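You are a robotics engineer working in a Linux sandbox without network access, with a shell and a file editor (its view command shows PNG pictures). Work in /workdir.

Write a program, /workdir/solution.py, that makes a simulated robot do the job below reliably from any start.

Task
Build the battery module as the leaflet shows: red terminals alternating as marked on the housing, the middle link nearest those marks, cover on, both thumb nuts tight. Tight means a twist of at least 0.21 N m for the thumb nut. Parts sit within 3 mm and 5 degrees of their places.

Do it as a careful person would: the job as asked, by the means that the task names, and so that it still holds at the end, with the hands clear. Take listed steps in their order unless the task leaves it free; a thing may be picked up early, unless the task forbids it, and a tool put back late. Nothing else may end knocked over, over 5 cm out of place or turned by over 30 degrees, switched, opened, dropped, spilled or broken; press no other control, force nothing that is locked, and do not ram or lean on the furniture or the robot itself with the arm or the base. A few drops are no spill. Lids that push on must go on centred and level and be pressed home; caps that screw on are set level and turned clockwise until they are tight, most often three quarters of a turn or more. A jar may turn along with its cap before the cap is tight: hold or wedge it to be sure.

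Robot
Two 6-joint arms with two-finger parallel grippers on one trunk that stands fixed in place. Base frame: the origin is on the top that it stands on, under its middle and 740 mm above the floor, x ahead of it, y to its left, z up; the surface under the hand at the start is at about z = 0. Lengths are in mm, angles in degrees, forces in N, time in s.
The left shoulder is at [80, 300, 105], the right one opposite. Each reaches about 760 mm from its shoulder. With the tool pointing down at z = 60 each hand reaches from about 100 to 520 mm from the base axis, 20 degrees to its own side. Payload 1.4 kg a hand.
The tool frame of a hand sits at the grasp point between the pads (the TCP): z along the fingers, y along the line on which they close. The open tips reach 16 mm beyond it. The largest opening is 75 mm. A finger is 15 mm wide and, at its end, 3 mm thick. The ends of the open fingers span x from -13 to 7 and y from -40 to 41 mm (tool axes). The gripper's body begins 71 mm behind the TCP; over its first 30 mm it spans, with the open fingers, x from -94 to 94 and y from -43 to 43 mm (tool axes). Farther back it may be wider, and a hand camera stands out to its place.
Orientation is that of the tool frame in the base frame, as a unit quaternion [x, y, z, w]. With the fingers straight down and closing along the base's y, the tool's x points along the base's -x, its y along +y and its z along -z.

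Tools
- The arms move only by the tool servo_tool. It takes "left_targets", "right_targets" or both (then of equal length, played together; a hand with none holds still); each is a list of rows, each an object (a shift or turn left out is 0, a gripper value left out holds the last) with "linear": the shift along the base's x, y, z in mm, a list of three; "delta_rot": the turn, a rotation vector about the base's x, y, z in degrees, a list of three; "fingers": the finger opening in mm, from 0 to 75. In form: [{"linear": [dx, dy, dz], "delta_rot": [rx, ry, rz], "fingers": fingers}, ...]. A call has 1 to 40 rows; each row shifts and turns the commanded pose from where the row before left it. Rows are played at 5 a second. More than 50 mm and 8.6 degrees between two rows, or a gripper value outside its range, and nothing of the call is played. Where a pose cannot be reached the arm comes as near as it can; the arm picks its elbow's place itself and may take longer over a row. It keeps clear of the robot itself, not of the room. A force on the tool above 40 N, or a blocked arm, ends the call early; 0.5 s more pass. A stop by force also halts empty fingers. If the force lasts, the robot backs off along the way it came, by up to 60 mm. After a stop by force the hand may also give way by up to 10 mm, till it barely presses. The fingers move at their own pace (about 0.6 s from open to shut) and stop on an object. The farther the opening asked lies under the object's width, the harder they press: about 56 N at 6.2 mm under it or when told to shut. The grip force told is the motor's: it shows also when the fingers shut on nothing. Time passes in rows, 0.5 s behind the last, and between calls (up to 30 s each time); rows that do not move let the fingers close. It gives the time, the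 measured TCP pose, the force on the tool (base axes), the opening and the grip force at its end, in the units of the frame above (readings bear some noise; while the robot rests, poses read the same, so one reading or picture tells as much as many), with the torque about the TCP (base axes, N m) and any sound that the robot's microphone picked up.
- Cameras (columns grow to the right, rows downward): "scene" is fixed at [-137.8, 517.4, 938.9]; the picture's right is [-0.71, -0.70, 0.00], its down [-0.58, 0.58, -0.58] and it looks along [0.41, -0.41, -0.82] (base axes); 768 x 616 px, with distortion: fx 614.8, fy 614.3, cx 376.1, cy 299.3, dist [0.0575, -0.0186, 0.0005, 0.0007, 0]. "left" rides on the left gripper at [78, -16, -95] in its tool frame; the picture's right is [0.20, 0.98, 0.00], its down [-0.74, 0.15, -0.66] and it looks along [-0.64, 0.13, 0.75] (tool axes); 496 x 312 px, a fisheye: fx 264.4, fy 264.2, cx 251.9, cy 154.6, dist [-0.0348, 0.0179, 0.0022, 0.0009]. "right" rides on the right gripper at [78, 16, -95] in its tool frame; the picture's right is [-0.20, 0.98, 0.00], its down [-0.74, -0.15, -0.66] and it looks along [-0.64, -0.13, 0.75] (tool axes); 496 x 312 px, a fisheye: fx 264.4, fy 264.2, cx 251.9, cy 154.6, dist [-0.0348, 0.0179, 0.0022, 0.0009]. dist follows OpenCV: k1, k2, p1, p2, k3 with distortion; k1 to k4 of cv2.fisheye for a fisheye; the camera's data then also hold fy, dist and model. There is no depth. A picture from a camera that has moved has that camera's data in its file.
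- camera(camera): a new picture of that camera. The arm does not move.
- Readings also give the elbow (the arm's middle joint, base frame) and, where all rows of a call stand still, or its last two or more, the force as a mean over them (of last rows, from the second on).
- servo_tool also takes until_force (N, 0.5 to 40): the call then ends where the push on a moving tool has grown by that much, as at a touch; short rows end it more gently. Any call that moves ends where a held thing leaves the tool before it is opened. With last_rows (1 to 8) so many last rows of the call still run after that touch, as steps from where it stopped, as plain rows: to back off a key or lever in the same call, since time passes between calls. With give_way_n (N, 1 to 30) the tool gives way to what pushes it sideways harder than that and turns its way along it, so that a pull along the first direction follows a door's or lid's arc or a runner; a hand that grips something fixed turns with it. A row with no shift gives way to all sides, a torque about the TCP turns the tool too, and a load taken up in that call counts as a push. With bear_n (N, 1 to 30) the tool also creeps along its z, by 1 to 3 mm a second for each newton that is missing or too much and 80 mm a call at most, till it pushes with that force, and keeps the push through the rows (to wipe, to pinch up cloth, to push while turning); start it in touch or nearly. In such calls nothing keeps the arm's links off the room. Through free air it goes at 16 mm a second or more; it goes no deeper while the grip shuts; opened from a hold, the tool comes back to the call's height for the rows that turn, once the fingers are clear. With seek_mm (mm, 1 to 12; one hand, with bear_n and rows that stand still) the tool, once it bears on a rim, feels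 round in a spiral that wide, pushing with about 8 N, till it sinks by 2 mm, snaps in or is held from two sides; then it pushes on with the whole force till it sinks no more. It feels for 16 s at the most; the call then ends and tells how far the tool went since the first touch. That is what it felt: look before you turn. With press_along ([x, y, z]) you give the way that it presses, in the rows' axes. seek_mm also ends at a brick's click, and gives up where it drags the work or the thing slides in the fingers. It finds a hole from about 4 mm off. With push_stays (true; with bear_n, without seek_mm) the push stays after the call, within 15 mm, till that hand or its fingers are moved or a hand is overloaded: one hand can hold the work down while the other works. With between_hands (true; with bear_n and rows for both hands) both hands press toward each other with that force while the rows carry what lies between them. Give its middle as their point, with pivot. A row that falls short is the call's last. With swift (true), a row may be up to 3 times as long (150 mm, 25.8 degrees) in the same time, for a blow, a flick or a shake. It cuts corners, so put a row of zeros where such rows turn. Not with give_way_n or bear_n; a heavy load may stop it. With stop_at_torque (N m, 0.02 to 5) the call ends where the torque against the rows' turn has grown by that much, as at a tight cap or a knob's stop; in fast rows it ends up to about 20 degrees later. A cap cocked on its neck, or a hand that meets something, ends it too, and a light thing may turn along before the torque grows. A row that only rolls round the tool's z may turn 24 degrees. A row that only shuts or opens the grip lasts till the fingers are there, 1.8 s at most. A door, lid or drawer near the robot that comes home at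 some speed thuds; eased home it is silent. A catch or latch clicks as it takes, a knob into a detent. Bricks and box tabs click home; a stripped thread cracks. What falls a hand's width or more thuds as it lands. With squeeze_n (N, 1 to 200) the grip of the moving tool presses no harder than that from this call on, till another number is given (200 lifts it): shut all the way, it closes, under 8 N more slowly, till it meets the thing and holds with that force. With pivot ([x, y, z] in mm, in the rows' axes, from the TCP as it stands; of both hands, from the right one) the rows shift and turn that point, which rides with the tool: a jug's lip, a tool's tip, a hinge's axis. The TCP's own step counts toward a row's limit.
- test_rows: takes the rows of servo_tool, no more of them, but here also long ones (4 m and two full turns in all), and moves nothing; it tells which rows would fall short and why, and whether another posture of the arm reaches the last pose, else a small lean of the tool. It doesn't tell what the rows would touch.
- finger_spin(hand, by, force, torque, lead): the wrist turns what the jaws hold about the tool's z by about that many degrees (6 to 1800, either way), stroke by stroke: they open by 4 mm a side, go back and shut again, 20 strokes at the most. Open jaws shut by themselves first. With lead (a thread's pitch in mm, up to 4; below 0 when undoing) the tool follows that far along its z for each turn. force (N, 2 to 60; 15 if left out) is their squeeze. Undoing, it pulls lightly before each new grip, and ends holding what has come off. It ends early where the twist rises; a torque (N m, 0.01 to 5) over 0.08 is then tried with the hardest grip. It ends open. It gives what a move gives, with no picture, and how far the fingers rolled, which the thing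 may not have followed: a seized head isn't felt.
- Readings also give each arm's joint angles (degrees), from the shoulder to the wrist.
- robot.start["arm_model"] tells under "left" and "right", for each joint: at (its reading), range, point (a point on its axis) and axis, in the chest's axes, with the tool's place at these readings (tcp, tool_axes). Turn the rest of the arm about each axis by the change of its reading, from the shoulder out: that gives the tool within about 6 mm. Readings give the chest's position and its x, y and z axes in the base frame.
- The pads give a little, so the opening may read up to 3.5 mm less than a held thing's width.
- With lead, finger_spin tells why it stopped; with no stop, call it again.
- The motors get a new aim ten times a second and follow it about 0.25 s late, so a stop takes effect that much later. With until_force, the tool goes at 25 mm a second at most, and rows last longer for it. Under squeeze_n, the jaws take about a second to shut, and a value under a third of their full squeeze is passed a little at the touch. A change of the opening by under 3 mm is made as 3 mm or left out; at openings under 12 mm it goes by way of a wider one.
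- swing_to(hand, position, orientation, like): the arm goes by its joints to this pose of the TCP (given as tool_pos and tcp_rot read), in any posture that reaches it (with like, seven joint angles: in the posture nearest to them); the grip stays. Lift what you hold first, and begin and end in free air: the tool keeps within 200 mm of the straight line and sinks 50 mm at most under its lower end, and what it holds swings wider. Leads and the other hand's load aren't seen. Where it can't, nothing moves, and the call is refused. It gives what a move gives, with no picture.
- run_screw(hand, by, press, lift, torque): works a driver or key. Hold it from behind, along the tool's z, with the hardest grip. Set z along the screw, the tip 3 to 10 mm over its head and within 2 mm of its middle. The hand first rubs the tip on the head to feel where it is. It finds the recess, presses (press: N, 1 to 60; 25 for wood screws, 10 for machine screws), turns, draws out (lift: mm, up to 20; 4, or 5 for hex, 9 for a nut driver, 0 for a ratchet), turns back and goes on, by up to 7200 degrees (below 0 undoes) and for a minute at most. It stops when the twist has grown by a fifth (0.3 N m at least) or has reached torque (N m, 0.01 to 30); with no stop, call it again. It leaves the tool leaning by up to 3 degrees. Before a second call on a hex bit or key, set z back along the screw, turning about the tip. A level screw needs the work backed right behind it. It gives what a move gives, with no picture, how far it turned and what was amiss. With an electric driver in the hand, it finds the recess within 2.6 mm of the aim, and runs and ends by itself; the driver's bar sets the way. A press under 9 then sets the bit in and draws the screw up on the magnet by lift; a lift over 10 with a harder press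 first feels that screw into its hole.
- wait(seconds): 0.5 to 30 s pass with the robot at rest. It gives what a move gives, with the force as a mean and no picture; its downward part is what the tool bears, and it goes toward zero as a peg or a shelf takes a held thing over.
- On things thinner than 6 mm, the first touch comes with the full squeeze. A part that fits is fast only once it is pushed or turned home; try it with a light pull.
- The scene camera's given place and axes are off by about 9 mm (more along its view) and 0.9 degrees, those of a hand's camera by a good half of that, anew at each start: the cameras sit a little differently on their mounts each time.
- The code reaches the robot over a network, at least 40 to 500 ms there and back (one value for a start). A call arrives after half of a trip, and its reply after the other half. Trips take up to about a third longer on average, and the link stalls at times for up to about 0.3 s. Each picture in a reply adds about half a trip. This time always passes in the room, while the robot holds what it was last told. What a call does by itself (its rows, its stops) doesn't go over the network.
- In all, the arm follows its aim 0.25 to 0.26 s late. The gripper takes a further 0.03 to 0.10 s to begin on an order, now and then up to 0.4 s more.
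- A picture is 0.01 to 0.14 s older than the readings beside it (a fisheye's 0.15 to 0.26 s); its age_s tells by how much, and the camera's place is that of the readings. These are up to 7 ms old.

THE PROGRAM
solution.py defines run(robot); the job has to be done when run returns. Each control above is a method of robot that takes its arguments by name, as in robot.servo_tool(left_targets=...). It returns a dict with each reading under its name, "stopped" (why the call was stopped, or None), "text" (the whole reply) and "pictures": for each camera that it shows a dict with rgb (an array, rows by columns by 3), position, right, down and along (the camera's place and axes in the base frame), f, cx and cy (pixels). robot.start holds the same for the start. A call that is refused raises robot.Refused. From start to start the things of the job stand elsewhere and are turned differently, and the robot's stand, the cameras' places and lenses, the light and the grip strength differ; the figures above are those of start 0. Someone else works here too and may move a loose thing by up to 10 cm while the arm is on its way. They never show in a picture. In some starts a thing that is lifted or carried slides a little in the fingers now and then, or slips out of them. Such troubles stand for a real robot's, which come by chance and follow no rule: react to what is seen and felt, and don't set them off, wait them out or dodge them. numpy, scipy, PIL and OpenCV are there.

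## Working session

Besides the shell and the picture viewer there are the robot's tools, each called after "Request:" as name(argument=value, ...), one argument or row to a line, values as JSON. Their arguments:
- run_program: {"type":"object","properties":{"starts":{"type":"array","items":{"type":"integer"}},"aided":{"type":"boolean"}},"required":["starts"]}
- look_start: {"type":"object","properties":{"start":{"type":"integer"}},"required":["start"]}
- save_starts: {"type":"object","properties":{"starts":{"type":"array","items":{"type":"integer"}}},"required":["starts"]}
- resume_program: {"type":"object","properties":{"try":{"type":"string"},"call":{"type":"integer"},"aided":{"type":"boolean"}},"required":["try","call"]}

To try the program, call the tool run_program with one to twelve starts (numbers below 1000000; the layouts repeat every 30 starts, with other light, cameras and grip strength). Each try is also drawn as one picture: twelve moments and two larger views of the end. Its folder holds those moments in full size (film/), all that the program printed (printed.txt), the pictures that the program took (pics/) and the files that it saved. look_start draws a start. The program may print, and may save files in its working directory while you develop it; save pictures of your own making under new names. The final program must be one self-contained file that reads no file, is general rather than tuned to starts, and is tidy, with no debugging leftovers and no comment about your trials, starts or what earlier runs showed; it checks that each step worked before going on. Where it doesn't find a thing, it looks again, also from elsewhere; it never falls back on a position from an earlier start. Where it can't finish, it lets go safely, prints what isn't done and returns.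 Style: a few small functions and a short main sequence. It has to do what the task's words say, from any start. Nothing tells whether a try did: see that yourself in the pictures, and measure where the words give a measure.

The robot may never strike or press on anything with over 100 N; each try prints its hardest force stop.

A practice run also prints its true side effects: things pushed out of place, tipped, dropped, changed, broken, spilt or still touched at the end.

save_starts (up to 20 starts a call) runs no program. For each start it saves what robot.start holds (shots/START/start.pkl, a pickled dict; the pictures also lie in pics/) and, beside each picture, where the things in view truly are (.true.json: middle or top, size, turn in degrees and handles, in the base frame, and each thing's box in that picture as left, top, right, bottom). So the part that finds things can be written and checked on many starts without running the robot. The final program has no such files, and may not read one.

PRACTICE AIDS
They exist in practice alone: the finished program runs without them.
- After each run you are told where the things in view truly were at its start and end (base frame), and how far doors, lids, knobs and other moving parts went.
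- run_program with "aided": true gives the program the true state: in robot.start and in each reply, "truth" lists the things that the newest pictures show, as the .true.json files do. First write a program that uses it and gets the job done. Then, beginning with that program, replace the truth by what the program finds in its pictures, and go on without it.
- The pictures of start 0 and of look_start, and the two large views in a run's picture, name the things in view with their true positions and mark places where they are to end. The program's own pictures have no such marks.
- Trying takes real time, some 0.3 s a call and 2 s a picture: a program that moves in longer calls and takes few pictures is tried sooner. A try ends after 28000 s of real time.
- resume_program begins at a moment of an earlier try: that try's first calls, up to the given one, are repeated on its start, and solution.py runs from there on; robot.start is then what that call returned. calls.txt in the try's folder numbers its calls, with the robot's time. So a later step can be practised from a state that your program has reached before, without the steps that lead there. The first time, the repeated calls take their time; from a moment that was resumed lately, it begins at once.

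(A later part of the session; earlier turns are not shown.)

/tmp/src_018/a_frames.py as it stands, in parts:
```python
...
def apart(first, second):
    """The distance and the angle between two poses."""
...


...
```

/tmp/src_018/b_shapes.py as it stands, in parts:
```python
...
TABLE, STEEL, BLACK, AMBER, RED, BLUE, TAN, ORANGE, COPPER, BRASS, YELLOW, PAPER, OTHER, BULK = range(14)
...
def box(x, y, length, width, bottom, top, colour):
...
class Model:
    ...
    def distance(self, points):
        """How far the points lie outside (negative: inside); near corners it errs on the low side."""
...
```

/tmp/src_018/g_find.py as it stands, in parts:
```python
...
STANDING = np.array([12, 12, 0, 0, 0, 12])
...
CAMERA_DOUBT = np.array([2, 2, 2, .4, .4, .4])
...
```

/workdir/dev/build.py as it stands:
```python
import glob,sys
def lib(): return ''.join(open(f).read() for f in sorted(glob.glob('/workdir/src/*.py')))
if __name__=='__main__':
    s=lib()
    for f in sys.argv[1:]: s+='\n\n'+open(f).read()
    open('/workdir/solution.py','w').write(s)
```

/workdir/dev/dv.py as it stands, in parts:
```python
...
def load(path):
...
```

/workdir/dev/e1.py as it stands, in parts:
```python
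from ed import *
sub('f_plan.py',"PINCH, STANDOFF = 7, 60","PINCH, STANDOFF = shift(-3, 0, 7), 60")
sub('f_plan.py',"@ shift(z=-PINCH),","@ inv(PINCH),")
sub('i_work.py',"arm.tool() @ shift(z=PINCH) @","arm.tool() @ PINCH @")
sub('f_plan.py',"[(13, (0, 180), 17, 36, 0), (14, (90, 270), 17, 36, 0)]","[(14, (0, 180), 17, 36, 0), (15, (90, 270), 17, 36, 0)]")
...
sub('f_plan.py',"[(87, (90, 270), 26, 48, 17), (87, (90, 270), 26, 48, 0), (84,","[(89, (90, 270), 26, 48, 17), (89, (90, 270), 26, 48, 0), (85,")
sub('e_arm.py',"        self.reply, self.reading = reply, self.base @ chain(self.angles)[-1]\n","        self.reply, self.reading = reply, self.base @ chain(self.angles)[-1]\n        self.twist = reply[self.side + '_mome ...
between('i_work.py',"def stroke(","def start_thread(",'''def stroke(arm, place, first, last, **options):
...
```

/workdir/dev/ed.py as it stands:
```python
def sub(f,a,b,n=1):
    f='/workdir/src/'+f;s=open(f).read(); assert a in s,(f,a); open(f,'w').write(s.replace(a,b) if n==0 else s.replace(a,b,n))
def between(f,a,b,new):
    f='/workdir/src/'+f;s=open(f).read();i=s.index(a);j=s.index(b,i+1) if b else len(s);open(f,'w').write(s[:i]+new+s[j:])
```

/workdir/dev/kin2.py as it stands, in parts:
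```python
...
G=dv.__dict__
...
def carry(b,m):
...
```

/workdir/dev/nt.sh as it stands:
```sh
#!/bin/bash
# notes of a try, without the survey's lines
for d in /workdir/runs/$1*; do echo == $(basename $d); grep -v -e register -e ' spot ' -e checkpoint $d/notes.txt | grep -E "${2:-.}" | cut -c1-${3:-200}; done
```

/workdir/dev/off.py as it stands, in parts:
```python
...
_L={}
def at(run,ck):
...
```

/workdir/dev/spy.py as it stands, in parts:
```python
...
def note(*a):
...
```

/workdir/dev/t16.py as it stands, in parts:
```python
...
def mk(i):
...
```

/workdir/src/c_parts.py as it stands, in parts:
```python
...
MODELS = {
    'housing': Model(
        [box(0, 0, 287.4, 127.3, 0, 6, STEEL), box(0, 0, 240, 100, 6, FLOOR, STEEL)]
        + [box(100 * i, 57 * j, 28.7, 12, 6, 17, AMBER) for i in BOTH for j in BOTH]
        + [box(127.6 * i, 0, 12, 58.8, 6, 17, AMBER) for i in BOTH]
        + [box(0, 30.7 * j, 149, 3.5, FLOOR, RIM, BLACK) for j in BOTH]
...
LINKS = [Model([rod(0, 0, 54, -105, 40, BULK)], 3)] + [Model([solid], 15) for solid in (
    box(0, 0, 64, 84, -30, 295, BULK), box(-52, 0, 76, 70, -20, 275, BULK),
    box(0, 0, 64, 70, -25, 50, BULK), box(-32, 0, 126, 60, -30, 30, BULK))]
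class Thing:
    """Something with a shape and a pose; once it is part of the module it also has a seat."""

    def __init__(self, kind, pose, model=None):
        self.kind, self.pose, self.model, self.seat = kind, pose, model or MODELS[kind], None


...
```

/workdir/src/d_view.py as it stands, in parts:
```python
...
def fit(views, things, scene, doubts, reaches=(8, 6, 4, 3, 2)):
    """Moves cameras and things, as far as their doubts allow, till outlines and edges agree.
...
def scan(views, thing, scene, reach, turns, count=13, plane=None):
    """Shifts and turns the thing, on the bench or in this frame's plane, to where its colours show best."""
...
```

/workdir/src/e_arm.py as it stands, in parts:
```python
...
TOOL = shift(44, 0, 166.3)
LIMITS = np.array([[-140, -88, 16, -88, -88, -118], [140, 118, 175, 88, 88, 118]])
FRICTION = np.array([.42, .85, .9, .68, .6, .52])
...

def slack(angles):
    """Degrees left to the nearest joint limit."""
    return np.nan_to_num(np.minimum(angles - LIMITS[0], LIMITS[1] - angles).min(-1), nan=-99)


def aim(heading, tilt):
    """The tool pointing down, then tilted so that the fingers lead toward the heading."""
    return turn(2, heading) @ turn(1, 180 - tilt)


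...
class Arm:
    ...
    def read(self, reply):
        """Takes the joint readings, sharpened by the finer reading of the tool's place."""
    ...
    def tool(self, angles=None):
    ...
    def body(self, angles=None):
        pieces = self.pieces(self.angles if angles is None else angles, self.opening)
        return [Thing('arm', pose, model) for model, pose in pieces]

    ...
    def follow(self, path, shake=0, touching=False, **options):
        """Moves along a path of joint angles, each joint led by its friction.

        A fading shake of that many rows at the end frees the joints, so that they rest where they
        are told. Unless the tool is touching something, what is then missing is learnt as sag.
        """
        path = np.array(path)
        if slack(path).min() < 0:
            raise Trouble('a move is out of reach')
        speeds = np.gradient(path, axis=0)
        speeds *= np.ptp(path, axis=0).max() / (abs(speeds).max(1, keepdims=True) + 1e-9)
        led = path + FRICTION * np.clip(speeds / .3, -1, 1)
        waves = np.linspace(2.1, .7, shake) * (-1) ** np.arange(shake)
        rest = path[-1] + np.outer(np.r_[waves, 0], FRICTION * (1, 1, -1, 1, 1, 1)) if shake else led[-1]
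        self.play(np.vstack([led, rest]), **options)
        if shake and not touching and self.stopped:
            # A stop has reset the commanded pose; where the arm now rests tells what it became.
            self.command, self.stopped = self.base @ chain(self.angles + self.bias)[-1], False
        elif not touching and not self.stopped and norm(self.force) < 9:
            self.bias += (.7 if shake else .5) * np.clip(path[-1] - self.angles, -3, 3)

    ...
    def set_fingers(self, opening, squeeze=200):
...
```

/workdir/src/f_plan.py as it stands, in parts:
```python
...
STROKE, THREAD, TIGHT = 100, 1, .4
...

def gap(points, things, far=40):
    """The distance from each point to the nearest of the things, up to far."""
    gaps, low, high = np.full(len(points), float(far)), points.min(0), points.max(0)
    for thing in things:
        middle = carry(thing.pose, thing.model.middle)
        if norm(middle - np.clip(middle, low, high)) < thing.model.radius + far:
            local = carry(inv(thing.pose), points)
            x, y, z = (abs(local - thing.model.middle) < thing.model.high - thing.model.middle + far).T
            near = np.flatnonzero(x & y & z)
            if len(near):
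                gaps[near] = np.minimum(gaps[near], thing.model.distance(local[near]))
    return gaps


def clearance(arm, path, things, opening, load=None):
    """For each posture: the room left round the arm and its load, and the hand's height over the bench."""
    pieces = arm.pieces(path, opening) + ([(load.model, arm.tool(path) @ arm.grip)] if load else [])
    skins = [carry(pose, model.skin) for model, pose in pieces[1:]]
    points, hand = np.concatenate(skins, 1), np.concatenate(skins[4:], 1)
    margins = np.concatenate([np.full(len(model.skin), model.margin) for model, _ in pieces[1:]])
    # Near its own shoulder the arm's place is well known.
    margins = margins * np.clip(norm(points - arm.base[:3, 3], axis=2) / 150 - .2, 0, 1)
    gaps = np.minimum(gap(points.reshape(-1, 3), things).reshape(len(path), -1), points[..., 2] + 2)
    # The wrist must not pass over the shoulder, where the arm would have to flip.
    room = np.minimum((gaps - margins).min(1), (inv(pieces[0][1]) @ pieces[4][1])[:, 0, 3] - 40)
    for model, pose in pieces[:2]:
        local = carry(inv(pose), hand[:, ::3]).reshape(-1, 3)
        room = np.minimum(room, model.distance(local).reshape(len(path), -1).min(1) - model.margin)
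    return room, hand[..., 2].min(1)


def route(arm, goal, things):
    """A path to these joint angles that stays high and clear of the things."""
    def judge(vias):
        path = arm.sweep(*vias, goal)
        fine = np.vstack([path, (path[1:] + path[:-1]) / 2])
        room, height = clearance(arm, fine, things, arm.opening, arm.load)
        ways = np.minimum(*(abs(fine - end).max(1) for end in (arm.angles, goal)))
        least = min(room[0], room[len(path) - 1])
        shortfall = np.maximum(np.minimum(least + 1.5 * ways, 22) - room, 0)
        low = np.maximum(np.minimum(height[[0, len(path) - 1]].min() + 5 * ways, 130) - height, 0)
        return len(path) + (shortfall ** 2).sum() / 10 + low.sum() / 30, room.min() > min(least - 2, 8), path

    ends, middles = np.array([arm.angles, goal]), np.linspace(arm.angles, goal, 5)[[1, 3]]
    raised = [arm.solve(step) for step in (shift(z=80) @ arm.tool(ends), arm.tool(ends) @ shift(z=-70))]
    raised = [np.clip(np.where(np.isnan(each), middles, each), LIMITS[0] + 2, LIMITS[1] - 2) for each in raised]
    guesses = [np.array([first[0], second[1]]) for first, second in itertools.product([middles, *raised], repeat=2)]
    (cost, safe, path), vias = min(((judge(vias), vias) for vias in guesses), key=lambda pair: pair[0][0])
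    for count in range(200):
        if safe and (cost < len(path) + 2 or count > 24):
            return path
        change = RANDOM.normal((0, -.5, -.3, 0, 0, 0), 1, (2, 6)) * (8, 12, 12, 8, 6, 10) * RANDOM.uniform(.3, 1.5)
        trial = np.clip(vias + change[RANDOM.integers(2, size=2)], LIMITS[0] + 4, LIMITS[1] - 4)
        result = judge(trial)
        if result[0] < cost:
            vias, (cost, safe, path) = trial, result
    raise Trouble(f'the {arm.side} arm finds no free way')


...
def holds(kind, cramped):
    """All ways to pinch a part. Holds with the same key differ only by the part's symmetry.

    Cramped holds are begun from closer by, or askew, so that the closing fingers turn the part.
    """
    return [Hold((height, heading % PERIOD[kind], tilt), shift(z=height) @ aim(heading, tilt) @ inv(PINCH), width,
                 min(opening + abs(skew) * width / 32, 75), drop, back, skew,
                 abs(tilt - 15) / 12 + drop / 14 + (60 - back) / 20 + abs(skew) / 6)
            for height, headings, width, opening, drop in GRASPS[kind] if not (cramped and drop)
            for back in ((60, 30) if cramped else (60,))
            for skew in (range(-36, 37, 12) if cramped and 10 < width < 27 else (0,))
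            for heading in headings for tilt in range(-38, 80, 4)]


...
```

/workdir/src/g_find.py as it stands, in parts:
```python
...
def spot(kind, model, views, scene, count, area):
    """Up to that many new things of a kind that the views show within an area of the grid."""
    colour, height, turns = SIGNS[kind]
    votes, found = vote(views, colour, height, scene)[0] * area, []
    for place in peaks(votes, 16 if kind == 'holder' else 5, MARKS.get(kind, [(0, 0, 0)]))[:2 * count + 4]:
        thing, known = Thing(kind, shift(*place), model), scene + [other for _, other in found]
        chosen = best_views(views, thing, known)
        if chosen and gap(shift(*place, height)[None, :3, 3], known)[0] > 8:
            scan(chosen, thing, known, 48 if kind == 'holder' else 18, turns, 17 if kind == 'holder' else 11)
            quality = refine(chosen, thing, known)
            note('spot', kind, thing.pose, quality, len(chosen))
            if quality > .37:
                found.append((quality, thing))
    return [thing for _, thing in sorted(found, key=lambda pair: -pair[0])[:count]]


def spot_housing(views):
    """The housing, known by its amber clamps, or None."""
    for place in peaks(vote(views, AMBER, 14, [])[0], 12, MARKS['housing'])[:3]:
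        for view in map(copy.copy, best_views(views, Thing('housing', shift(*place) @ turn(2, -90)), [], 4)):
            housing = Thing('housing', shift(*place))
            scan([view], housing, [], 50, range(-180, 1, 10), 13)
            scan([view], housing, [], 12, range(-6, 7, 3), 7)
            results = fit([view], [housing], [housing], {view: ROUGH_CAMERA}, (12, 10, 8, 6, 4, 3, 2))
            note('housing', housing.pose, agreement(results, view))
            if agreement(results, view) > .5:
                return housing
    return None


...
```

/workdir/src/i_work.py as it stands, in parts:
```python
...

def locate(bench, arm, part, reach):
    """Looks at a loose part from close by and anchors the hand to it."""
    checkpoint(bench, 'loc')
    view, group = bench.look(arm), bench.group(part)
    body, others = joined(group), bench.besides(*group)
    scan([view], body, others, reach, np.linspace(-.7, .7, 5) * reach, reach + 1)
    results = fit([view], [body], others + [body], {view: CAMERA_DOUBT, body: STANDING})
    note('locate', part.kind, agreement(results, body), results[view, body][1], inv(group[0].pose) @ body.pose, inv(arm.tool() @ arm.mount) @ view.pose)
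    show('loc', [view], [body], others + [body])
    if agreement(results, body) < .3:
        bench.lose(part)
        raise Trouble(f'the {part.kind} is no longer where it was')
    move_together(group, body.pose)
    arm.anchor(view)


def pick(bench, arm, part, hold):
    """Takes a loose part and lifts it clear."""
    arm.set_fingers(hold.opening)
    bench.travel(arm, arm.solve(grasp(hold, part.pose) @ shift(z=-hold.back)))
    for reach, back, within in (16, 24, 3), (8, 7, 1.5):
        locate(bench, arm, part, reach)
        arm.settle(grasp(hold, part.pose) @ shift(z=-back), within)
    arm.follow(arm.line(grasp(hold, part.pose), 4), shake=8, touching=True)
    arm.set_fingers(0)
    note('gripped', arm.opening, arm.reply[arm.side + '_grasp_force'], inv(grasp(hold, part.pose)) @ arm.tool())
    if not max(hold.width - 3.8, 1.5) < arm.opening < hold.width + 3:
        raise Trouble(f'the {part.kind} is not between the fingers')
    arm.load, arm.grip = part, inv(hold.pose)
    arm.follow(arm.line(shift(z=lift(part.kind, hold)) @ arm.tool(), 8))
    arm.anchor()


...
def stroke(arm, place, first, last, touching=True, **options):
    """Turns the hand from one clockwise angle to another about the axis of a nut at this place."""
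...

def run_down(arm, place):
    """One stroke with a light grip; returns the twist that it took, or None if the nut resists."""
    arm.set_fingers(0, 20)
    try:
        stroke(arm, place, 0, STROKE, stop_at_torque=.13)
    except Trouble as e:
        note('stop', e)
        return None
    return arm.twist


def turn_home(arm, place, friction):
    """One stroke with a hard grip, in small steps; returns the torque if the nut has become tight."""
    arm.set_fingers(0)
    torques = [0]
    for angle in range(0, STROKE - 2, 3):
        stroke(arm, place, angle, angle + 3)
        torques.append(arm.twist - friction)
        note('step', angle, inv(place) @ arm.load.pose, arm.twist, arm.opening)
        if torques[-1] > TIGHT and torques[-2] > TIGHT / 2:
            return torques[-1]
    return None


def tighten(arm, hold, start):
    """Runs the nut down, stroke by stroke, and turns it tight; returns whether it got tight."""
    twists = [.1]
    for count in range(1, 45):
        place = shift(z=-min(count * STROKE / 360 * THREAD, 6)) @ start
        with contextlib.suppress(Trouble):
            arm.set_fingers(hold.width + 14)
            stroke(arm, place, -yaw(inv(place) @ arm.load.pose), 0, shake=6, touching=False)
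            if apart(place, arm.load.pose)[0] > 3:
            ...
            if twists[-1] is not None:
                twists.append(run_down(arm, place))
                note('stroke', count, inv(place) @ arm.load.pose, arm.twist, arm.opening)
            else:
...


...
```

```bash
cd /workdir/dev; cat > t34.py <<'E'
from off import *
from off import _L
b=at('019_start32','mis488')
L=list(_L.values())[0]
for k in range(484,489):
    n,kw,r=L[k];print(k,n,[ (a,v) for a,v in r.items() if 'reach' in a], r.get('stopped'))
l,r=b.arms
print(l.angles,r.angles)
names='base upper fore w1 w2 gripper camera f1 f2'.split()
for a in b.arms: a.errors=np.zeros(18);a.drift=np.eye(4)
for n,t in zip(names,r.body()):
    print(n,[int(gap(carry(t.pose,t.model.skin),[u],300).min()) for u in l.body()])
print(l.tool()[:3,3],r.tool()[:3,3])
print(L[488][2]['text'][:900])
E
python3 t34.py; ./nt.sh 019 'locate' 130 | awk '{print}' | grep -v separator | head -80
```

```text
484 servo_tool [] None
485 servo_tool [] None
486 servo_tool [] None
487 camera [] None
488 servo_tool [('right hand out of reach, approached as far as the arm can', 'row 5 (row 5: the arm would meet the other arm; short by 3.0 mm and 1.0 degrees)')] None
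[-85.8  -16.61 116.79  55.8  -43.91  45.4 ] [54.51 55.   44.49 47.09 11.7  15.8 ]
base [300, 300, 300, 300, 172, 261, 300, 255, 255]
upper [300, 300, 149, 105, 74, 35, 182, 79, 22]
fore [256, 195, 106, 89, 58, 39, 94, 83, 25]
w1 [254, 190, 179, 179, 134, 68, 87, 80, 52]
w2 [255, 199, 206, 206, 175, 114, 100, 82, 72]
gripper [250, 222, 229, 229, 202, 131, 118, 87, 84]
camera [236, 158, 209, 195, 238, 167, 166, 87, 87]
f1 [300, 278, 285, 300, 300, 247, 195, 167, 167]
f2 [255, 238, 245, 245, 271, 201, 193, 129, 129]
[214.98  72.61 203.98] [417.09 162.97  52.2 ]
clock: 1444.8
left_tool_pos: [215.0, 72.6, 204.0]
left_tcp_rot: [0.794, 0.445, 0.277, 0.308]
left_contact_force: [-0.2, -3.5, 1.8]
left_moment: [0.09, 0.1, -0.06]
left_grip_width: 65.7
left_grasp_force: 0.0
left_joint angles: [85.8, -16.6, 0.0, 116.8, 55.8, 133.9, -45.4]
left_elbow: [56.1, 355.0, 358.0]
right_tool_pos: [417.1, 163.0, 52.2]
right_tcp_rot: [-0.288, 0.909, 0.085, 0.29]
right_contact_force: [-8.5, -14.4, -3.3]
right_moment: [0.09, -0.01, 0.07]
right_grip_width: 50.0
right_grasp_force: 0.0
right_joint angles: [54.5, 55.0, 0.0, 44.5, 47.1, 101.7, 15.8]
right_elbow: [196.9, -107.9, 256.1]
right hand out of reach, approached as far as the arm can: row 5 (row 5: the arm would meet the other arm; short by 3.0 mm and 1.0 degrees)
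right joints allow a turn about the tool's z of: [100.0, 0.0]
chest position: [-0.1, -0.0, 105.0]
chest axes: [[1.0, 0.0, 0.0], [0.0, 1.0, 0.0], [0.0, 0.0
== 019_start32
[100 c272 r278] locate cell 0.66 125 [0.7 0.5 0 0 0 -0.5] [-0.1 -0.5 0.3 0.1 0 0 ]
[102 c276 r282] locate cell 0.64 157 [-0.5 -0.1 0 0 0 -0.3] [0 -0.3 0.2 0.1 0 -0.1]
[131 c366 r370] locate cell 0.75 111 [1 -1.8 0 0 0 0.3] [-0.1 -0.9 0.2 0.1 -0.1 -0.2]
[133 c370 r373] locate cell 0.72 127 [2.1 1 0 0 0 0.5] [0 0 0.1 0.2 -0.1 -0.3]
[166 c468 r467] locate cell 0.66 103 [0 -0.1 0 0 0 -1 ] [0.7 -4.4 0.5 0.5 0.1 0 ]
[168 c473 r470] locate cell 0.62 122 [0.7 1.2 0 0 0 0.5] [-0.1 0.3 0 0.1 0 0.1]
[200 c559 r552] locate cell 0.49 118 [-1.1 2.5 0 0 0 -0.3] [-0.1 -0.6 0.3 0.1 0 0.1]
[202 c563 r555] locate cell 0.32 92 [-1 -2 0 0 0 -0.] [0 0.1 0 0.1 0 0 ]
[234 c661 r648] locate link 0.02 90 [-21.3 -4.5 0 0 0 -19.3] [0 0.1 0 0 0 0 ]
[242 c680 r665] locate link 0.63 90 [0.7 1.6 0 0 0 0.9] [-0.1 -1.2 0.8 0.2 0 0 ]
[244 c684 r668] locate link 0.76 105 [0.4 0.4 0 0 0 -0.2] [0 0.3 -0.2 0.1 0 0 ]
[271 c760 r744] locate link 0.67 90 [3.3 -1 0 0 0 0.3] [0 -0.6 0.4 0.1 0 -0.1]
[273 c764 r748] locate link 0.75 107 [-1.8 1.4 0 0 0 -0.4] [0 -0.2 0.2 0.1 -0.1 -0.1]
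[295 c838 r825] locate link 0.69 84 [2 -0.3 0 0 0 0.3] [0.1 -0.1 0.9 -0.1 0.1 0 ]
[297 c843 r828] locate link 0.71 96 [-0.3 -0.5 0 0 0 -0.3] [0.1 -0.1 0.6 0.1 0.1 0 ]
[318 c904 r888] locate cover 0.57 206 [-0.1 -2 0 0 0 0 ] [0 0.4 -0.2 0.1 0 0.1]
[320 c908 r891] locate cover 0.60 223 [0 0.5 0 0 0 -0.3] [0 0 0 0.1 0 0 ]
[344 c982 r962] locate nut 0.53 37 [-0.2 1.6 0 0 0 -4.5] [-0.1 -1 0.6 0.1 0 0 ]
[346 c986 r966] locate nut 0.54 47 [0.5 -0.4 0 0 0 -3.4] [0 0 0 0 0 0.]
[487 c1443 r1461] locate nut 0.59 39 [-1.3 -2 0 0 0 -14 ] [-0.2 -1.8 0.6 0.2 0 0 ]
[494 c1456 r1473] locate nut 0.55 40 [0.8 0.2 0 0 0 6.7] [-0.2 -1.5 0.6 0.2 0 0 ]
[498 c1469 r1480] locate nut 0.68 44 [0.9 -1.9 0 0 0 -1.9] [-0.1 -1.1 0.4 0.1 0 0 ]
== 019_start42
[116 c319 r335] locate cell 0.64 85 [4.2 -0.6 0 0 0 0.1] [0.1 -0.6 0.3 0.1 -0.1 -0.2]
[118 c324 r338] locate cell 0.54 103 [-1.1 0.9 0 0 0 -0.7] [0 -0.1 0.1 0 0.1 0.3]
[149 c401 r420] locate cell 0.71 140 [-3.3 -1.7 0 0 0 0.1] [0 0.3 -0.1 0.1 0 0 ]
[152 c410 r426] locate cell 0.74 152 [1 1.3 0 0 0 0.5] [-0.1 0.5 -0.2 0.3 0 0 ]
[186 c501 r518] locate cell 0.02 126 [12.3 -4.9 0 0 0 0.6] [0 -0.2 -0.1 0 0 0 ]
[201 c537 r545] locate cell 0.48 42 [3 -3.7 0 0 0 -0.5] [0.1 0.4 0 0 0 -0.1]
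[204 c545 r550] locate cell 0.65 49 [3.8 3.7 0 0 0 -10.5] [0.3 1.3 0.2 -0.1 0 0 ]
[249 c676 r657] locate cell 0.62 109 [1.8 -4.2 0.1 0 0 -2 ] [0 -0.5 0.2 0.1 -0.1 -0.6]
[252 c684 r661] locate cell 0.65 129 [-0.4 0.8 0 0 0 0.4] [0.1 0.5 -0.1 0.1 -0.1 -0.7]
[286 c787 r762] locate cell 0.02 145 [16.9 6.8 0 0 0 -11.4] [0 -0.1 0 0 0 0 ]
[310 c848 r814] locate cell 0.56 155 [5 0.5 0 0 0 -8.6] [0 -0.6 0.4 0.1 0.1 0.1]
[312 c853 r817] locate cell 0.54 192 [-0.7 -0.8 0 0 0 0.1] [0 -0.9 0.8 0.2 0.1 0.1]
[333 c910 r869] locate cell 0.73 129 [2 5.7 0 0 0 -0.2] [0.2 -1.9 0.6 0.2 0.1 0.1]
[335 c915 r872] locate cell 0.66 152 [0.3 -0.4 0 0 0 -0.3] [-0.1 0.5 -0.1 0.4 0 0 ]
[369 c1014 r973] locate link 0.59 90 [-1.3 -0.5 0 0 0 0.1] [0.1 -1.6 1.1 0.2 0 0 ]
[372 c1022 r979] locate link 0.07 110 [-1.2 11.5 0 0 0 -5.6] [-0.1 1 -0.5 -0.1 0 0 ]
[384 c1066 r1011] locate link 0.65 92 [-0.3 -0.4 0 0 0 -0.5] [0.2 -2.4 1.6 0.3 0 0 ]
[386 c1071 r1014] locate link 0.72 107 [0.8 0.2 0 0 0 0.1] [0 -0.2 0.2 0.1 0 0.1]
[408 c1139 r1078] locate link 0.66 57 [-6.9 -4.2 0 0 0 1.4] [0 -0.4 0.2 0 0 0 ]
[411 c1148 r1084] locate link 0.65 68 [5.8 2.2 0 0 0 -1.7] [0.2 -2.5 1.3 0.2 0 0 ]
[443 c1246 r1184] locate link 0.55 92 [3.3 -0.8 0 0 0 0.1] [0.2 -2 1.2 0.3 0.1 0.1]
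[445 c1250 r1187] locate link 0.72 103 [-2.3 1.9 0 0 0 0.1] [0.1 -0.8 0.5 0.2 0.1 0.1]
[467 c1311 r1240] locate cover 0.53 210 [-0.7 2.7 0 0 0 0.1] [0 -0.1 0.1 0.1 0 0 ]
[469 c1316 r1244] locate cover 0.54 224 [0 0 0 0 0 0.] [0 -0.1 0 0.1 0 0 ]
[491 c1376 r1301] locate nut 0.56 40 [0.6 -0.2 0 0 0 8.9] [0.2 -1.4 0.9 0.2 0 0 ]
[493 c1381 r1305] locate nut 0.59 46 [0.5 -0.2 0 0 0 4.8] [0 0.3 -0.2 0 0 0 ]
[614 c1760 r1684] locate nut 0.53 37 [-1.2 -2.1 0 0 0 -0.2] [0 -0.4 0.1 0 0 0 ]
[616 c1764 r1687] locate nut 0.60 46 [1.4 1.7 0 0 0 0.7] [0.1 -0.9 0.4 0.1 0 0.1]
== 019_start44
[105 c277 r294] locate cell 0.68 133 [3.1 3.5 0 0 0 -0.1] [-0.1 -0.9 0.4 0.2 0 -0.1]
[108 c285 r299] locate cell 0.70 172 [-2 -1.4 0 0 0 -0.1] [0 0.3 0 0.3 0 0 ]
[145 c378 r387] locate cell 0.76 141 [-1.1 0.8 0 0 0 -0.5] [0.3 -2.6 1.1 0.3 0 -0.2]
[147 c382 r390] locate cell 0.81 152 [0 -1.7 0 0 0 0.2] [0 -0.2 0.1 -0.1 0 0.1]
[173 c460 r461] locate cell 0.47 100 [-2.2 -1.1 0 0 0 1 ] [0.2 -1.2 0.3 0.2 0 -0.2]
[175 c464 r464] locate cell 0.60 110 [0 -0.5 0 0 0 3.9] [-0.1 0.4 0 0.1 0 -0.1]
[202 c543 r541] locate cell 0.67 151 [0.1 -2 0 0 0 0 ] [0.3 -1.8 1.3 0.2 -0.1 -0.2]
[204 c547 r544] locate cell 0.63 191 [0.5 -0.7 0 0 0 -0.2] [0.1 -0.6 0.4 0.1 0 -0.1]
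[220 c592 r583] locate cell 0.78 147 [6.3 -2.7 0 0 0 -0.3] [0.4 -2.3 1 0.4 0 -0.2]
[222 c596 r586] locate cell 0.82 180 [0.3 0.7 0 0 0 0.3] [0 -0.1 0.1 0.2 0 -0.2]
[255 c691 r679] locate link 0.62 54 [3 -0.1 0 0 0 0.3] [0 -0.7 0.4 0.1 0 0 ]
[258 c699 r683] locate link 0.74 68 [-1.6 0.8 0 0 0 0 ] [-0.1 -0.7 0.4 0.1 0 0 ]
[279 c754 r739] locate link 0.59 63 [-2.9 -1.1 0 0 0 0.7] [-0.1 1.1 -0.6 -0.1 0 0 ]
[282 c762 r743] locate link 0.70 71 [2.7 -0.4 0 0 0 -0.3] [0.1 -0.9 0.6 0.1 0 0 ]
[306 c830 r812] locate link 0.70 57 [-3.8 0.4 0 0 0 0 ] [0 -0.6 0.3 0.1 0 0 ]
[308 c834 r815] locate link 0.60 69 [2.1 -0.5 0 0 0 0.4] [-0.1 -1.1 0.6 0.2 0 0 ]
[331 c903 r885] locate cover 0.54 144 [4.2 1.8 0 0 0 -0.4] [0 -0.3 0.1 -0.2 0 0.1]
[333 c908 r888] locate cover 0.56 157 [-0.8 0.8 0 0 0 0.2] [0 -0.4 0.1 -0.1 0.1 0.2]
[368 c1014 r996] locate nut 0.56 36 [0.1 2.8 0 0 0 2.6] [-0.1 -0.9 0.5 0.1 0 0 ]
[370 c1019 r999] locate nut 0.56 43 [0.4 -1.4 0 0 0 -2.8] [-0.1 -0.6 0.4 0 0 0 ]
[506 c1442 r1470] locate nut 0.54 38 [2.1 0.3 0 0 0 -5.7] [0.2 -1.7 1 0.2 0 0 ]
[508 c1447 r1473] locate nut 0.61 46 [-0.6 0.4 0 0 0 -8.8] [0.1 -0.8 0.4 0 0 0 ]
```

```bash
cd /workdir/dev; cat > p1.py <<'E'
from ed import *
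# arms keep farther from each other
sub('c_parts.py','''    def __init__(self, kind, pose, model=None):
        self.kind, self.pose, self.model, self.seat = kind, pose, model or MODELS[kind], None''',
'''    def __init__(self, kind, pose, model=None, margin=0):
        self.kind, self.pose, self.model, self.margin, self.seat = kind, pose, model or MODELS[kind], margin, None''')
sub('e_arm.py',"return [Thing('arm', pose, model) for model, pose in pieces]","return [Thing('arm', pose, model, 0 if model is LINKS[0] else 20) for model, pose in pieces]")
between('f_plan.py','def gap(','def clearance','''def gap(points, things, far=40):
    """The distance from each point to the nearest of the things, less their margins, up to far."""
    gaps, low, high = np.full(len(points), float(far)), points.min(0), points.max(0)
    for thing in things:
        model, reach = thing.model, far + thing.margin
        middle = carry(thing.pose, model.middle)
        if norm(middle - np.clip(middle, low, high)) < model.radius + reach:
            local = carry(inv(thing.pose), points)
            x, y, z = (abs(local - model.middle) < model.high - model.middle + reach).T
            near = np.flatnonzero(x & y & z)
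            if len(near):
                gaps[near] = np.minimum(gaps[near], model.distance(local[near]) - thing.margin)
    return gaps


''')
# elbow
sub('e_arm.py','[-140, -88, 16, -88','[-140, -88, 26, -88')
between('e_arm.py','def slack(','def aim(','''def slack(angles):
    """Degrees left to the nearest joint limit; toward the stretched elbow they count less."""
    return np.nan_to_num(np.minimum((angles - LIMITS[0]) / (1, 1, 4, 1, 1, 1), LIMITS[1] - angles).min(-1), nan=-99)


''')
sub('e_arm.py',"if slack(path).min() < 0:","if slack(path).min() < min(slack(self.angles) - .5, 0):")
sub('f_plan.py',"abs(tilt - 15) / 12 +","((tilt - 15) / 18) ** 2 +")
# duplicates
between('g_find.py','            if quality > .37:','def spot_housing','''            if quality > .37:
                found.append((quality, thing))
    things = []
    for _, thing in sorted(found, key=lambda pair: -pair[0]):
        if gap(carry(thing.pose, model.middle), scene + things)[0] > 4:
            things.append(thing)
    return things[:count]


''')
# locate
sub('i_work.py','def locate(bench, arm, part, reach):','def locate(bench, arm, part, reach, twist):')
sub('i_work.py','''    scan([view], body, others, reach, np.linspace(-.7, .7, 5) * reach, reach + 1)
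    results = fit([view], [body], others + [body], {view: CAMERA_DOUBT, body: STANDING})''',
'''    twist *= part.kind != 'nut'
    scan([view], body, others, reach, np.unique(np.linspace(-twist, twist, 5)), reach + 1)
    results = fit([view], [body], others + [body], {view: CAMERA_DOUBT, body: np.array([reach, reach, 0, 0, 0, twist])})''')
sub('i_work.py','''    for reach, back, within in (16, 24, 3), (8, 7, 1.5):
        locate(bench, arm, part, reach)''','''    for reach, twist, back, within in (16, 11, 24, 3), (8, 2, 7, 1.5):
        locate(bench, arm, part, reach, twist)''')
# nut
between('i_work.py','def run_down(','def turn_home','''def run_down(arm, place, friction):
    """One stroke with a light grip; returns the twist that it took, or None if the nut resists."""
    arm.set_fingers(0, 20)
    for first, last in itertools.pairwise(np.linspace(0, STROKE, 4)):
        try:
            stroke(arm, place, first, last, stop_at_torque=.13)
        except Trouble as e:
            note('stop', e)
            return None
        note('part', inv(place) @ arm.load.pose, arm.twist, arm.opening)
        if arm.twist > friction + .14 or apart(place, arm.load.pose)[0] > 7:
            return None
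    return arm.twist


''')
sub('i_work.py','twists.append(run_down(arm, place))','twists.append(run_down(arm, place, np.median(twists)))')
E
python3 p1.py; python3 --version; (python3 kin2.py $(seq 30 44) > o1.txt 2>&1 &) ; timeout 570 python3 kin2.py $(seq 45 59) > o2.txt 2>&1; cat o1.txt o2.txt
```

```text
Python 3.13.15
30 seR seR seL ceL ceL ceL >ceR ceL liL liL liR coL nuL nuR rows 2672 135s
31 seL seL seL ceL ceL ceL >ceL ceL liL liL liL >coL coL nuL nuL rows 2803 146s
32 seR seR seR ceR ceR ceL ceR liR liR >liR liR coR nuR nuL rows 2613 162s
45 seR seR seR ceL ceL ceR >ceR ceR liR liR liR coL nuL nuR rows 2538 145s
46 seR seR seR ceL ceL ceL >ceL ceL liL liL liL coL nuL nuR rows 2616 156s
47 seR seR seL ceL ceL >ceL ceL >ceL ceL liL liR liL coL nuL nuR rows 2807 161s
```

```bash
cd /workdir/dev; pkill -f kin2.py; sleep 1; cat o1.txt | tail -2; env | grep -i thread; timeout 500 python3 -m cProfile -s cumtime kin2.py 45 2>&1 | head -45 | cut -c1-150
```

```text
31 seL seL seL ceL ceL ceL >ceL ceL liL liL liL >coL coL nuL nuL rows 2803 146s
32 seR seR seR ceR ceR ceL ceR liR liR >liR liR coR nuR nuL rows 2613 162s
45 seR seR seR ceL ceL ceR >ceR ceR liR liR liR coL nuL nuR rows 2538 80s
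         46977764 function calls (46962030 primitive calls) in 80.263 seconds

   Ordered by: cumulative time

   ncalls  tottime  percall  cumtime  percall filename:lineno(function)
    383/1    0.031    0.000   80.265   80.265 {built-in method builtins.exec}
        1    0.000    0.000   80.265   80.265 kin2.py:1(<module>)
    18005    1.610    0.000   68.778    0.004 <string>:699(clearance)
        5    0.001    0.000   65.272   13.054 <string>:1556(assemble)
    18107   20.368    0.001   57.308    0.003 <string>:684(gap)
       14    0.000    0.000   41.898    2.993 kin2.py:18(carry)
       14    0.000    0.000   41.898    2.993 <string>:1525(carry_out)
      125    0.206    0.002   37.193    0.298 <string>:777(options)
       75    0.001    0.000   28.717    0.383 <string>:802(ways_to_take)
       28    0.005    0.000   28.086    1.003 <string>:1492(watch)
       28    0.081    0.003   28.026    1.001 <string>:1078(face)
       14    0.001    0.000   23.341    1.667 <string>:882(next_move)
       13    0.000    0.000   18.153    1.396 <string>:1460(insert)
       46    0.001    0.000   17.179    0.373 <string>:1072(travel)
       46    0.017    0.000   17.150    0.373 <string>:716(route)
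      564    0.036    0.000   17.093    0.030 <string>:718(judge)
  1160193   14.761    0.000   15.252    0.000 <string>:57(carry)
        5    0.000    0.000   13.948    2.790 <string>:1547(make_way)
       21    0.000    0.000   13.948    0.664 <string>:872(rescue)
29982/29154    0.006    0.000   10.778    0.000 {built-in method builtins.min}
      460    0.001    0.000   10.773    0.023 <string>:732(<genexpr>)
   177102    2.789    0.000   10.566    0.000 <string>:127(distance)
   465486    8.879    0.000    8.879    0.000 {method 'reduce' of 'numpy.ufunc' objects}
   196558    6.436    0.000    6.436    0.000 {method 'reduceat' of 'numpy.ufunc' objects}
    33824    0.561    0.000    5.782    0.000 <string>:546(frames)
    31751    0.225    0.000    5.647    0.000 <string>:564(pieces)
   390217    0.156    0.000    4.668    0.000 {method 'min' of 'numpy.ndarray' objects}
   390217    0.097    0.000    4.511    0.000 _methods.py:45(_amin)
    33833    0.837    0.000    4.338    0.000 <string>:480(chain)
   452542    1.953    0.000    4.205    0.000 _linalg.py:557(inv)
   669652    1.473    0.000    4.084    0.000 _linalg.py:2623(norm)
       14    0.001    0.000    3.909    0.279 <string>:1267(pick)
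   239663    1.365    0.000    2.812    0.000 <string>:30(turn)
    20246    0.013    0.000    2.717    0.000 {method 'max' of 'numpy.ndarray' objects}
    20246    0.007    0.000    2.704    0.000 _methods.py:41(_amax)
        1    0.000    0.000    2.545    2.545 <string>:1481(set_down)
    12390    0.059    0.000    2.274    0.000 <string>:570(body)
   999654    0.419    0.000    2.114    0.000 fromnumeric.py:51(_wrapfunc)
      692    0.180    0.000    2.075    0.003 <string>:322(cast)
```

```bash
cd /workdir/dev; export OMP_NUM_THREADS=1 OPENBLAS_NUM_THREADS=1; (python3 kin2.py 38 41 $(seq 33 37) 39 40 42 43 44 > o1.txt 2>&1 &) ; (python3 kin2.py $(seq 48 59) > o2.txt 2>&1 &); sleep 570; cat o1.txt o2.txt
```

```text
38 seR [the left arm finds no place to look from] seR [the left arm finds no place to look from] seR [the left arm finds no place to look from] seR [the left arm finds no place to look from] FAIL  rows 33 108s
41 seR seR seR ceR ceL ceL ceL liR liR liL coR nuR nuL rows 2500 72s
33 seR seR seR ceL ceR ceL >ceL ceR liR liL liR coL nuR nuL rows 2652 62s
34 seR seR seR ceL ceR ceL >ceL ceL liR liL liR coL nuR nuL rows 2597 64s
35 seR seR seR ceR >ceL ceR >ceL ceR >ceL ceL liR liR liR coR nuR nuL rows 3016 70s
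36 seL seL [the left arm finds no free way] seL ceL >ceL ceL >ceL ceL >ceL ceL liL liL liL coL nuL nuL rows 3036 137s
48 seR seR seR ceR ceL ceL ceR liR liL >liR liR coR nuR nuL rows 2533 76s
49 seR seR seR ceR ceL ceR >ceL ceL liR liR liR coR nuR nuL rows 2617 62s
50 seR seR seR ceL ceR >ceL ceL >ceR ceR liR liR liR coL nuL nuR rows 2702 67s
51 seL seR seR ceL ceL ceL ceL liL liL liL coL nuL nuL rows 2446 80s
52 seR seR seR ceL ceR ceL >ceL ceR liR liR liL coR nuR nuL rows 2555 72s
53 seL seL seR ceL ceL ceL ceR liL liL liL coL nuL nuL rows 2457 115s
54 seR seR seR ceR ceR ceR >ceL ceR liR liR liR coR nuR nuL rows 2514 72s
```

```bash
cd /workdir/dev; export OMP_NUM_THREADS=1 OPENBLAS_NUM_THREADS=1; cat t16.py | head -40; cat > t35.py <<'E'
import sys
src=open('kin2.py').read()
head,tail=src.split('for i in map')
exec(head)
_route=route
names='base upper fore w1 w2 gripper camera f1 f2'.split()
def worst(arm,ang,things):
    out=[]
    for n,t in list(zip(names,arm.body(ang)))[1:]:
        p=dv.carry(t.pose,t.model.skin)
        out+=[(round(gap(p,[u]).min()-t.model.margin),n,u.kind) for u in things]
    return sorted(out)[:2]
def route2(arm,goal,things):
    try: return _route(arm,goal,things)
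    except Trouble:
        sys.stdout.write('ROUTE %s %s -> %s\n'%(arm.side,arm.angles.round(),goal.round()))
        sys.stdout.write('   other %s\n'%arm.other.angles.round())
        for a in np.linspace(arm.angles,goal,7): sys.stdout.write('   %.0f %s\n'%(clearance(arm,a[None],things,arm.opening,arm.load)[0][0],worst(arm,a,things)))
        N[0]+=1
        if N[0]>2: raise KeyboardInterrupt
        raise
N=[0]
G['route']=route2
exec('for i in map'+tail)
E
timeout 300 python3 t35.py 38; cat o1.txt o2.txt | tail -14
```

```text
from dv import *
class B:
    def loose(s,kind): return [t for t in s.things if t.kind==kind and t.seat is None]
    def besides(s,*t): return [x for x in s.things if x not in t]
    def module(s): return [x for x in s.things if x.seat is not None]
def mk(i):
    class R: start=pickle.load(open(f'../shots/{i}/start.pkl','rb'))
    b=B();b.arms=[Arm(R,s) for s in('left','right')];b.arms[0].other=b.arms[1];b.arms[1].other=b.arms[0]
    b.things=true_things(i);b.housing=[t for t in b.things if t.kind=='housing'][0];b.housing.seat=b.housing.pose
    b.things+=[Thing('mast',shift()),Thing('wall',b.housing.pose@shift(y=372))]
    return b
def why(b,t,n=4):
    res=[]
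    for arm in b.arms:
        for h in holds(t.kind):
            if h.drop: continue
            p=arm.solve(stops(h,t.pose,min(STAGES[t.kind][0],40)));f=slack(p).min()
            if f>0:
                rs=[(clearance(arm,p,[o],h.opening)[0],o.kind) for o in b.besides(t)+arm.other.body()[:1]]
                r,k=min(rs,key=lambda x:x[0].min())
                res.append((round(float(r.min()),1),arm.side,h.key,round(float(f),1),k,int(r.argmin())))
    return sorted(res,reverse=True)[:n]
if __name__=='__main__':
  for i in range(30):
    b=mk(i)
    for t in b.things:
        if t.kind in GRASPS:
            o=options(b.arms,t.kind,t.pose,b.besides(t))
            s=max([x[0] for x in o.values()],default=-99)
            if s<-6: print(i,t.kind,to_step(t.pose)[[0,1,5]],'H',to_step(inv(b.housing.pose)@t.pose)[[0,1,5]],round(s),why(b,t),flush=True)
ROUTE left [  0. -18. 101.  81.  -0.   0.] -> [ 72. -41. 112.  79.  47. -89.]
   other [  0. -18. 101.  81.  -0.   0.]
   8 [(-2, 'upper', 'cell'), (25, 'fore', 'arm')]
   5 [(-6, 'upper', 'cell'), (25, 'fore', 'arm')]
   -1 [(-11, 'upper', 'cell'), (25, 'fore', 'arm')]
   -5 [(-14, 'upper', 'cell'), (25, 'fore', 'arm')]
   5 [(-4, 'upper', 'cell'), (25, 'fore', 'arm')]
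   17 [(5, 'upper', 'cell'), (25, 'fore', 'arm')]
   21 [(10, 'upper', 'cell'), (25, 'fore', 'arm')]
ROUTE left [  0. -18. 101.  81.  -0.   0.] -> [-97. -23. 106.  66.  20. -37.]
   other [  0. -18. 101.  81.  -0.   0.]
   8 [(-2, 'upper', 'cell'), (25, 'fore', 'arm')]
   5 [(-6, 'upper', 'cell'), (25, 'fore', 'arm')]
   -2 [(-12, 'upper', 'cell'), (25, 'fore', 'arm')]
   3 [(-7, 'upper', 'cell'), (25, 'fore', 'arm')]
   11 [(-1, 'upper', 'cell'), (25, 'fore', 'arm')]
   17 [(6, 'upper', 'cell'), (25, 'fore', 'arm')]
   19 [(9, 'upper', 'cell'), (19, 'f1', 'mast')]
ROUTE left [  0. -18. 101.  81.  -0.   0.] -> [ 67. -44. 125.  38.  26. -90.]
   other [  0. -18. 101.  81.  -0.   0.]
   8 [(-2, 'upper', 'cell'), (25, 'fore', 'arm')]
   4 [(-6, 'upper', 'cell'), (25, 'fore', 'arm')]
   1 [(-9, 'upper', 'cell'), (25, 'fore', 'arm')]
   -6 [(-15, 'upper', 'cell'), (25, 'fore', 'arm')]
   2 [(-7, 'upper', 'cell'), (25, 'fore', 'arm')]
   14 [(4, 'upper', 'cell'), (25, 'fore', 'arm')]
   20 [(8, 'upper', 'cell'), (25, 'fore', 'arm')]
38 seR FAIL  rows 0 44s
38 seR [the left arm finds no place to look from] seR [the left arm finds no place to look from] seR [the left arm finds no place to look from] seR [the left arm finds no place to look from] FAIL  rows 33 108s
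41 seR seR seR ceR ceL ceL ceL liR liR liL coR nuR nuL rows 2500 72s
33 seR seR seR ceL ceR ceL >ceL ceR liR liL liR coL nuR nuL rows 2652 62s
34 seR seR seR ceL ceR ceL >ceL ceL liR liL liR coL nuR nuL rows 2597 64s
35 seR seR seR ceR >ceL ceR >ceL ceR >ceL ceL liR liR liR coR nuR nuL rows 3016 70s
36 seL seL [the left arm finds no free way] seL ceL >ceL ceL >ceL ceL >ceL ceL liL liL liL coL nuL nuL rows 3036 137s
48 seR seR seR ceR ceL ceL ceR liR liL >liR liR coR nuR nuL rows 2533 76s
49 seR seR seR ceR ceL ceR >ceL ceL liR liR liR coR nuR nuL rows 2617 62s
50 seR seR seR ceL ceR >ceL ceL >ceR ceR liR liR liR coL nuL nuR rows 2702 67s
51 seL seR seR ceL ceL ceL ceL liL liL liL coL nuL nuL rows 2446 80s
52 seR seR seR ceL ceR ceL >ceL ceR liR liR liL coR nuR nuL rows 2555 72s
53 seL seL seR ceL ceL ceL ceR liL liL liL coL nuL nuL rows 2457 115s
54 seR seR seR ceR ceR ceR >ceL ceR liR liR liR coR nuR nuL rows 2514 72s
```

```bash
cd /workdir/dev; pkill -f kin2.py; export OMP_NUM_THREADS=1 OPENBLAS_NUM_THREADS=1; python3 - <<'E'
from ed import *
sub('c_parts.py','box(0, 0, 64, 84, -30, 295, BULK)','box(0, 0, 64, 84, 25, 295, BULK)')
E
(timeout 200 python3 t35.py 38 > o1.txt &); timeout 200 python3 t35.py 36; cat o1.txt; python3 - <<'E'
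from t16 import *
for i in (2,8,22):
    b=mk(i)
    for a in b.arms:
        print(i,a.side,sorted([(round(norm(carry(t.pose,t.model.skin)[:,:2]-a.base[:2,3],axis=1).min()),t.kind) for t in b.things])[:2])
E
```

```text
ROUTE left [-83.  26.  75.  66. -28. -58.] -> [-10.  17.  62.  75.  16.  32.]
   other [ 22. -23.  94.  76.   0. -79.]
   3 [(3, 'w2', 'arm'), (23, 'gripper', 'arm')]
   -38 [(-38, 'w2', 'arm'), (-25, 'w2', 'arm')]
   -8 [(-8, 'w2', 'arm'), (-1, 'w2', 'arm')]
   25 [(25, 'fore', 'arm'), (25, 'fore', 'arm')]
   2 [(25, 'fore', 'arm'), (25, 'fore', 'arm')]
   -2 [(25, 'fore', 'arm'), (25, 'fore', 'arm')]
   20 [(25, 'fore', 'arm'), (25, 'fore', 'arm')]
ROUTE left [-83.  26.  75.  66. -28. -58.] -> [-10.  17.  62.  75.  16.  32.]
   other [ 22. -23.  94.  76.   0. -79.]
   3 [(3, 'w2', 'arm'), (23, 'gripper', 'arm')]
   -38 [(-38, 'w2', 'arm'), (-25, 'w2', 'arm')]
   -8 [(-8, 'w2', 'arm'), (-1, 'w2', 'arm')]
   25 [(25, 'fore', 'arm'), (25, 'fore', 'arm')]
   2 [(25, 'fore', 'arm'), (25, 'fore', 'arm')]
   -2 [(25, 'fore', 'arm'), (25, 'fore', 'arm')]
   20 [(25, 'fore', 'arm'), (25, 'fore', 'arm')]
36 seL seL seL ceL >ceL ceL >ceL ceL [the left arm finds no free way] [the left arm finds no free way] ceL >ceL ceL liL liL liL coL nuL nuL rows 3332 177s
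ROUTE left [-114.  -21.  120.   78.    7.   84.] -> [ 37.  12.  89.  74. -11. -79.]
   other [ 53. -15. 115.  40. -19.  74.]
   14 [(8, 'upper', 'cell'), (14, 'w2', 'mast')]
   -32 [(-32, 'w2', 'arm'), (14, 'upper', 'cell')]
   -36 [(-36, 'w2', 'arm'), (-33, 'w2', 'arm')]
   20 [(10, 'upper', 'cell'), (25, 'fore', 'arm')]
   15 [(15, 'upper', 'cell'), (18, 'f1', 'cell')]
   23 [(12, 'upper', 'cell'), (25, 'fore', 'arm')]
   10 [(0, 'upper', 'cell'), (25, 'fore', 'arm')]
38 seL seL seL ceL ceL >ceL [the left arm finds no free way] ceL >ceL ceL liL liL liL coL nuL nuL rows 2870 107s
2 left [(139, 'cell'), (257, 'mast')]
2 right [(84, 'link'), (182, 'cover')]
8 left [(81, 'cell'), (145, 'cell')]
8 right [(154, 'link'), (257, 'mast')]
22 left [(92, 'cell'), (206, 'cell')]
22 right [(165, 'link'), (194, 'link')]
```

```bash
cd /workdir/dev; export OMP_NUM_THREADS=1 OPENBLAS_NUM_THREADS=1; python3 - <<'E'
from ed import *
sub('f_plan.py',"""    guesses = [np.array([first[0], second[1]]) for first, second in itertools.product([middles, *raised], repeat=2)]
""","""    folded = ends * (1, 0, 0, 0, 0, 1) + (0, -30, 112, 82, 0, 0)
    guesses = [np.array([first[0], second[1]]) for first, second in itertools.product([middles, folded, *raised], repeat=2)]
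""")
E
(timeout 570 python3 t35.py 38 39 40 42 43 44 37 > o1.txt &); timeout 570 python3 t35.py 36 55 56 57 58 59 > o2.txt; cat o1.txt o2.txt
```

```text
38 seL seL seL ceL ceL >ceL ceL >ceL ceL liL liL liL coL nuL nuL rows 2903 124s
39 seL seL seL ceL ceL >ceL ceL >ceR ceL liL liL liL coL nuL nuL rows 2888 88s
40 seR seR seR ceR ceR ceR ceR liR liR liR coR nuR nuR rows 2527 89s
42 seR seR seL ceL ceL ceL >ceL ceL liL liL liR coL nuL nuR rows 2721 78s
43 seR seR seR ceR ceL ceL ceR liR liR liR coR nuR nuR rows 2585 99s
ROUTE left [-83.  26.  75.  66. -28. -58.] -> [-10.  17.  62.  75.  16.  32.]
   other [ 22. -23.  94.  76.   0. -79.]
   3 [(3, 'w2', 'arm'), (23, 'gripper', 'arm')]
   -38 [(-38, 'w2', 'arm'), (-25, 'w2', 'arm')]
   -8 [(-8, 'w2', 'arm'), (-1, 'w2', 'arm')]
   25 [(25, 'fore', 'arm'), (25, 'fore', 'arm')]
   2 [(25, 'fore', 'arm'), (25, 'fore', 'arm')]
   -2 [(25, 'fore', 'arm'), (25, 'fore', 'arm')]
   20 [(25, 'fore', 'arm'), (25, 'fore', 'arm')]
ROUTE left [-83.  26.  75.  66. -28. -58.] -> [-10.  17.  62.  75.  16.  32.]
   other [ 22. -23.  94.  76.   0. -79.]
   3 [(3, 'w2', 'arm'), (23, 'gripper', 'arm')]
   -38 [(-38, 'w2', 'arm'), (-25, 'w2', 'arm')]
   -8 [(-8, 'w2', 'arm'), (-1, 'w2', 'arm')]
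   25 [(25, 'fore', 'arm'), (25, 'fore', 'arm')]
   2 [(25, 'fore', 'arm'), (25, 'fore', 'arm')]
   -2 [(25, 'fore', 'arm'), (25, 'fore', 'arm')]
   20 [(25, 'fore', 'arm'), (25, 'fore', 'arm')]
ROUTE left [-83.  26.  75.  66. -28. -58.] -> [28. 25. 73. 63. 23. 51.]
   other [ 22. -23.  94.  76.   0. -79.]
   3 [(3, 'w2', 'arm'), (23, 'gripper', 'arm')]
   -26 [(-26, 'w2', 'arm'), (-20, 'w2', 'arm')]
   9 [(25, 'fore', 'arm'), (25, 'fore', 'arm')]
   -10 [(5, 'f2', 'cell'), (7, 'f2', 'separator')]
   -5 [(-5, 'f2', 'housing'), (18, 'f1', 'housing')]
   23 [(25, 'fore', 'arm'), (25, 'fore', 'arm')]
   25 [(25, 'fore', 'arm'), (25, 'fore', 'arm')]
36 seL seL seL ceL >ceL ceL >ceL ceL [the left arm finds no free way] [the left arm finds no free way] FAIL  rows 1517 116s
55 seR seR seR ceL ceL ceL ceL liL liL liR coL nuL nuR rows 2473 89s
56 seR seR seR ceL ceR ceL ceR liR liR liL coL nuR nuL rows 2490 77s
57 seR seR seR ceL ceL ceL >ceL ceR liR liR liR coL nuL nuR rows 2601 81s
58 seR seR seR ceL ceL ceL ceL liL liL liR coL nuL nuR rows 2469 78s
59 seL seL seL ceL ceL >ceL >ceL ceL >ceL ceL liL liL liL coL nuL nuL rows 2939 100s
```

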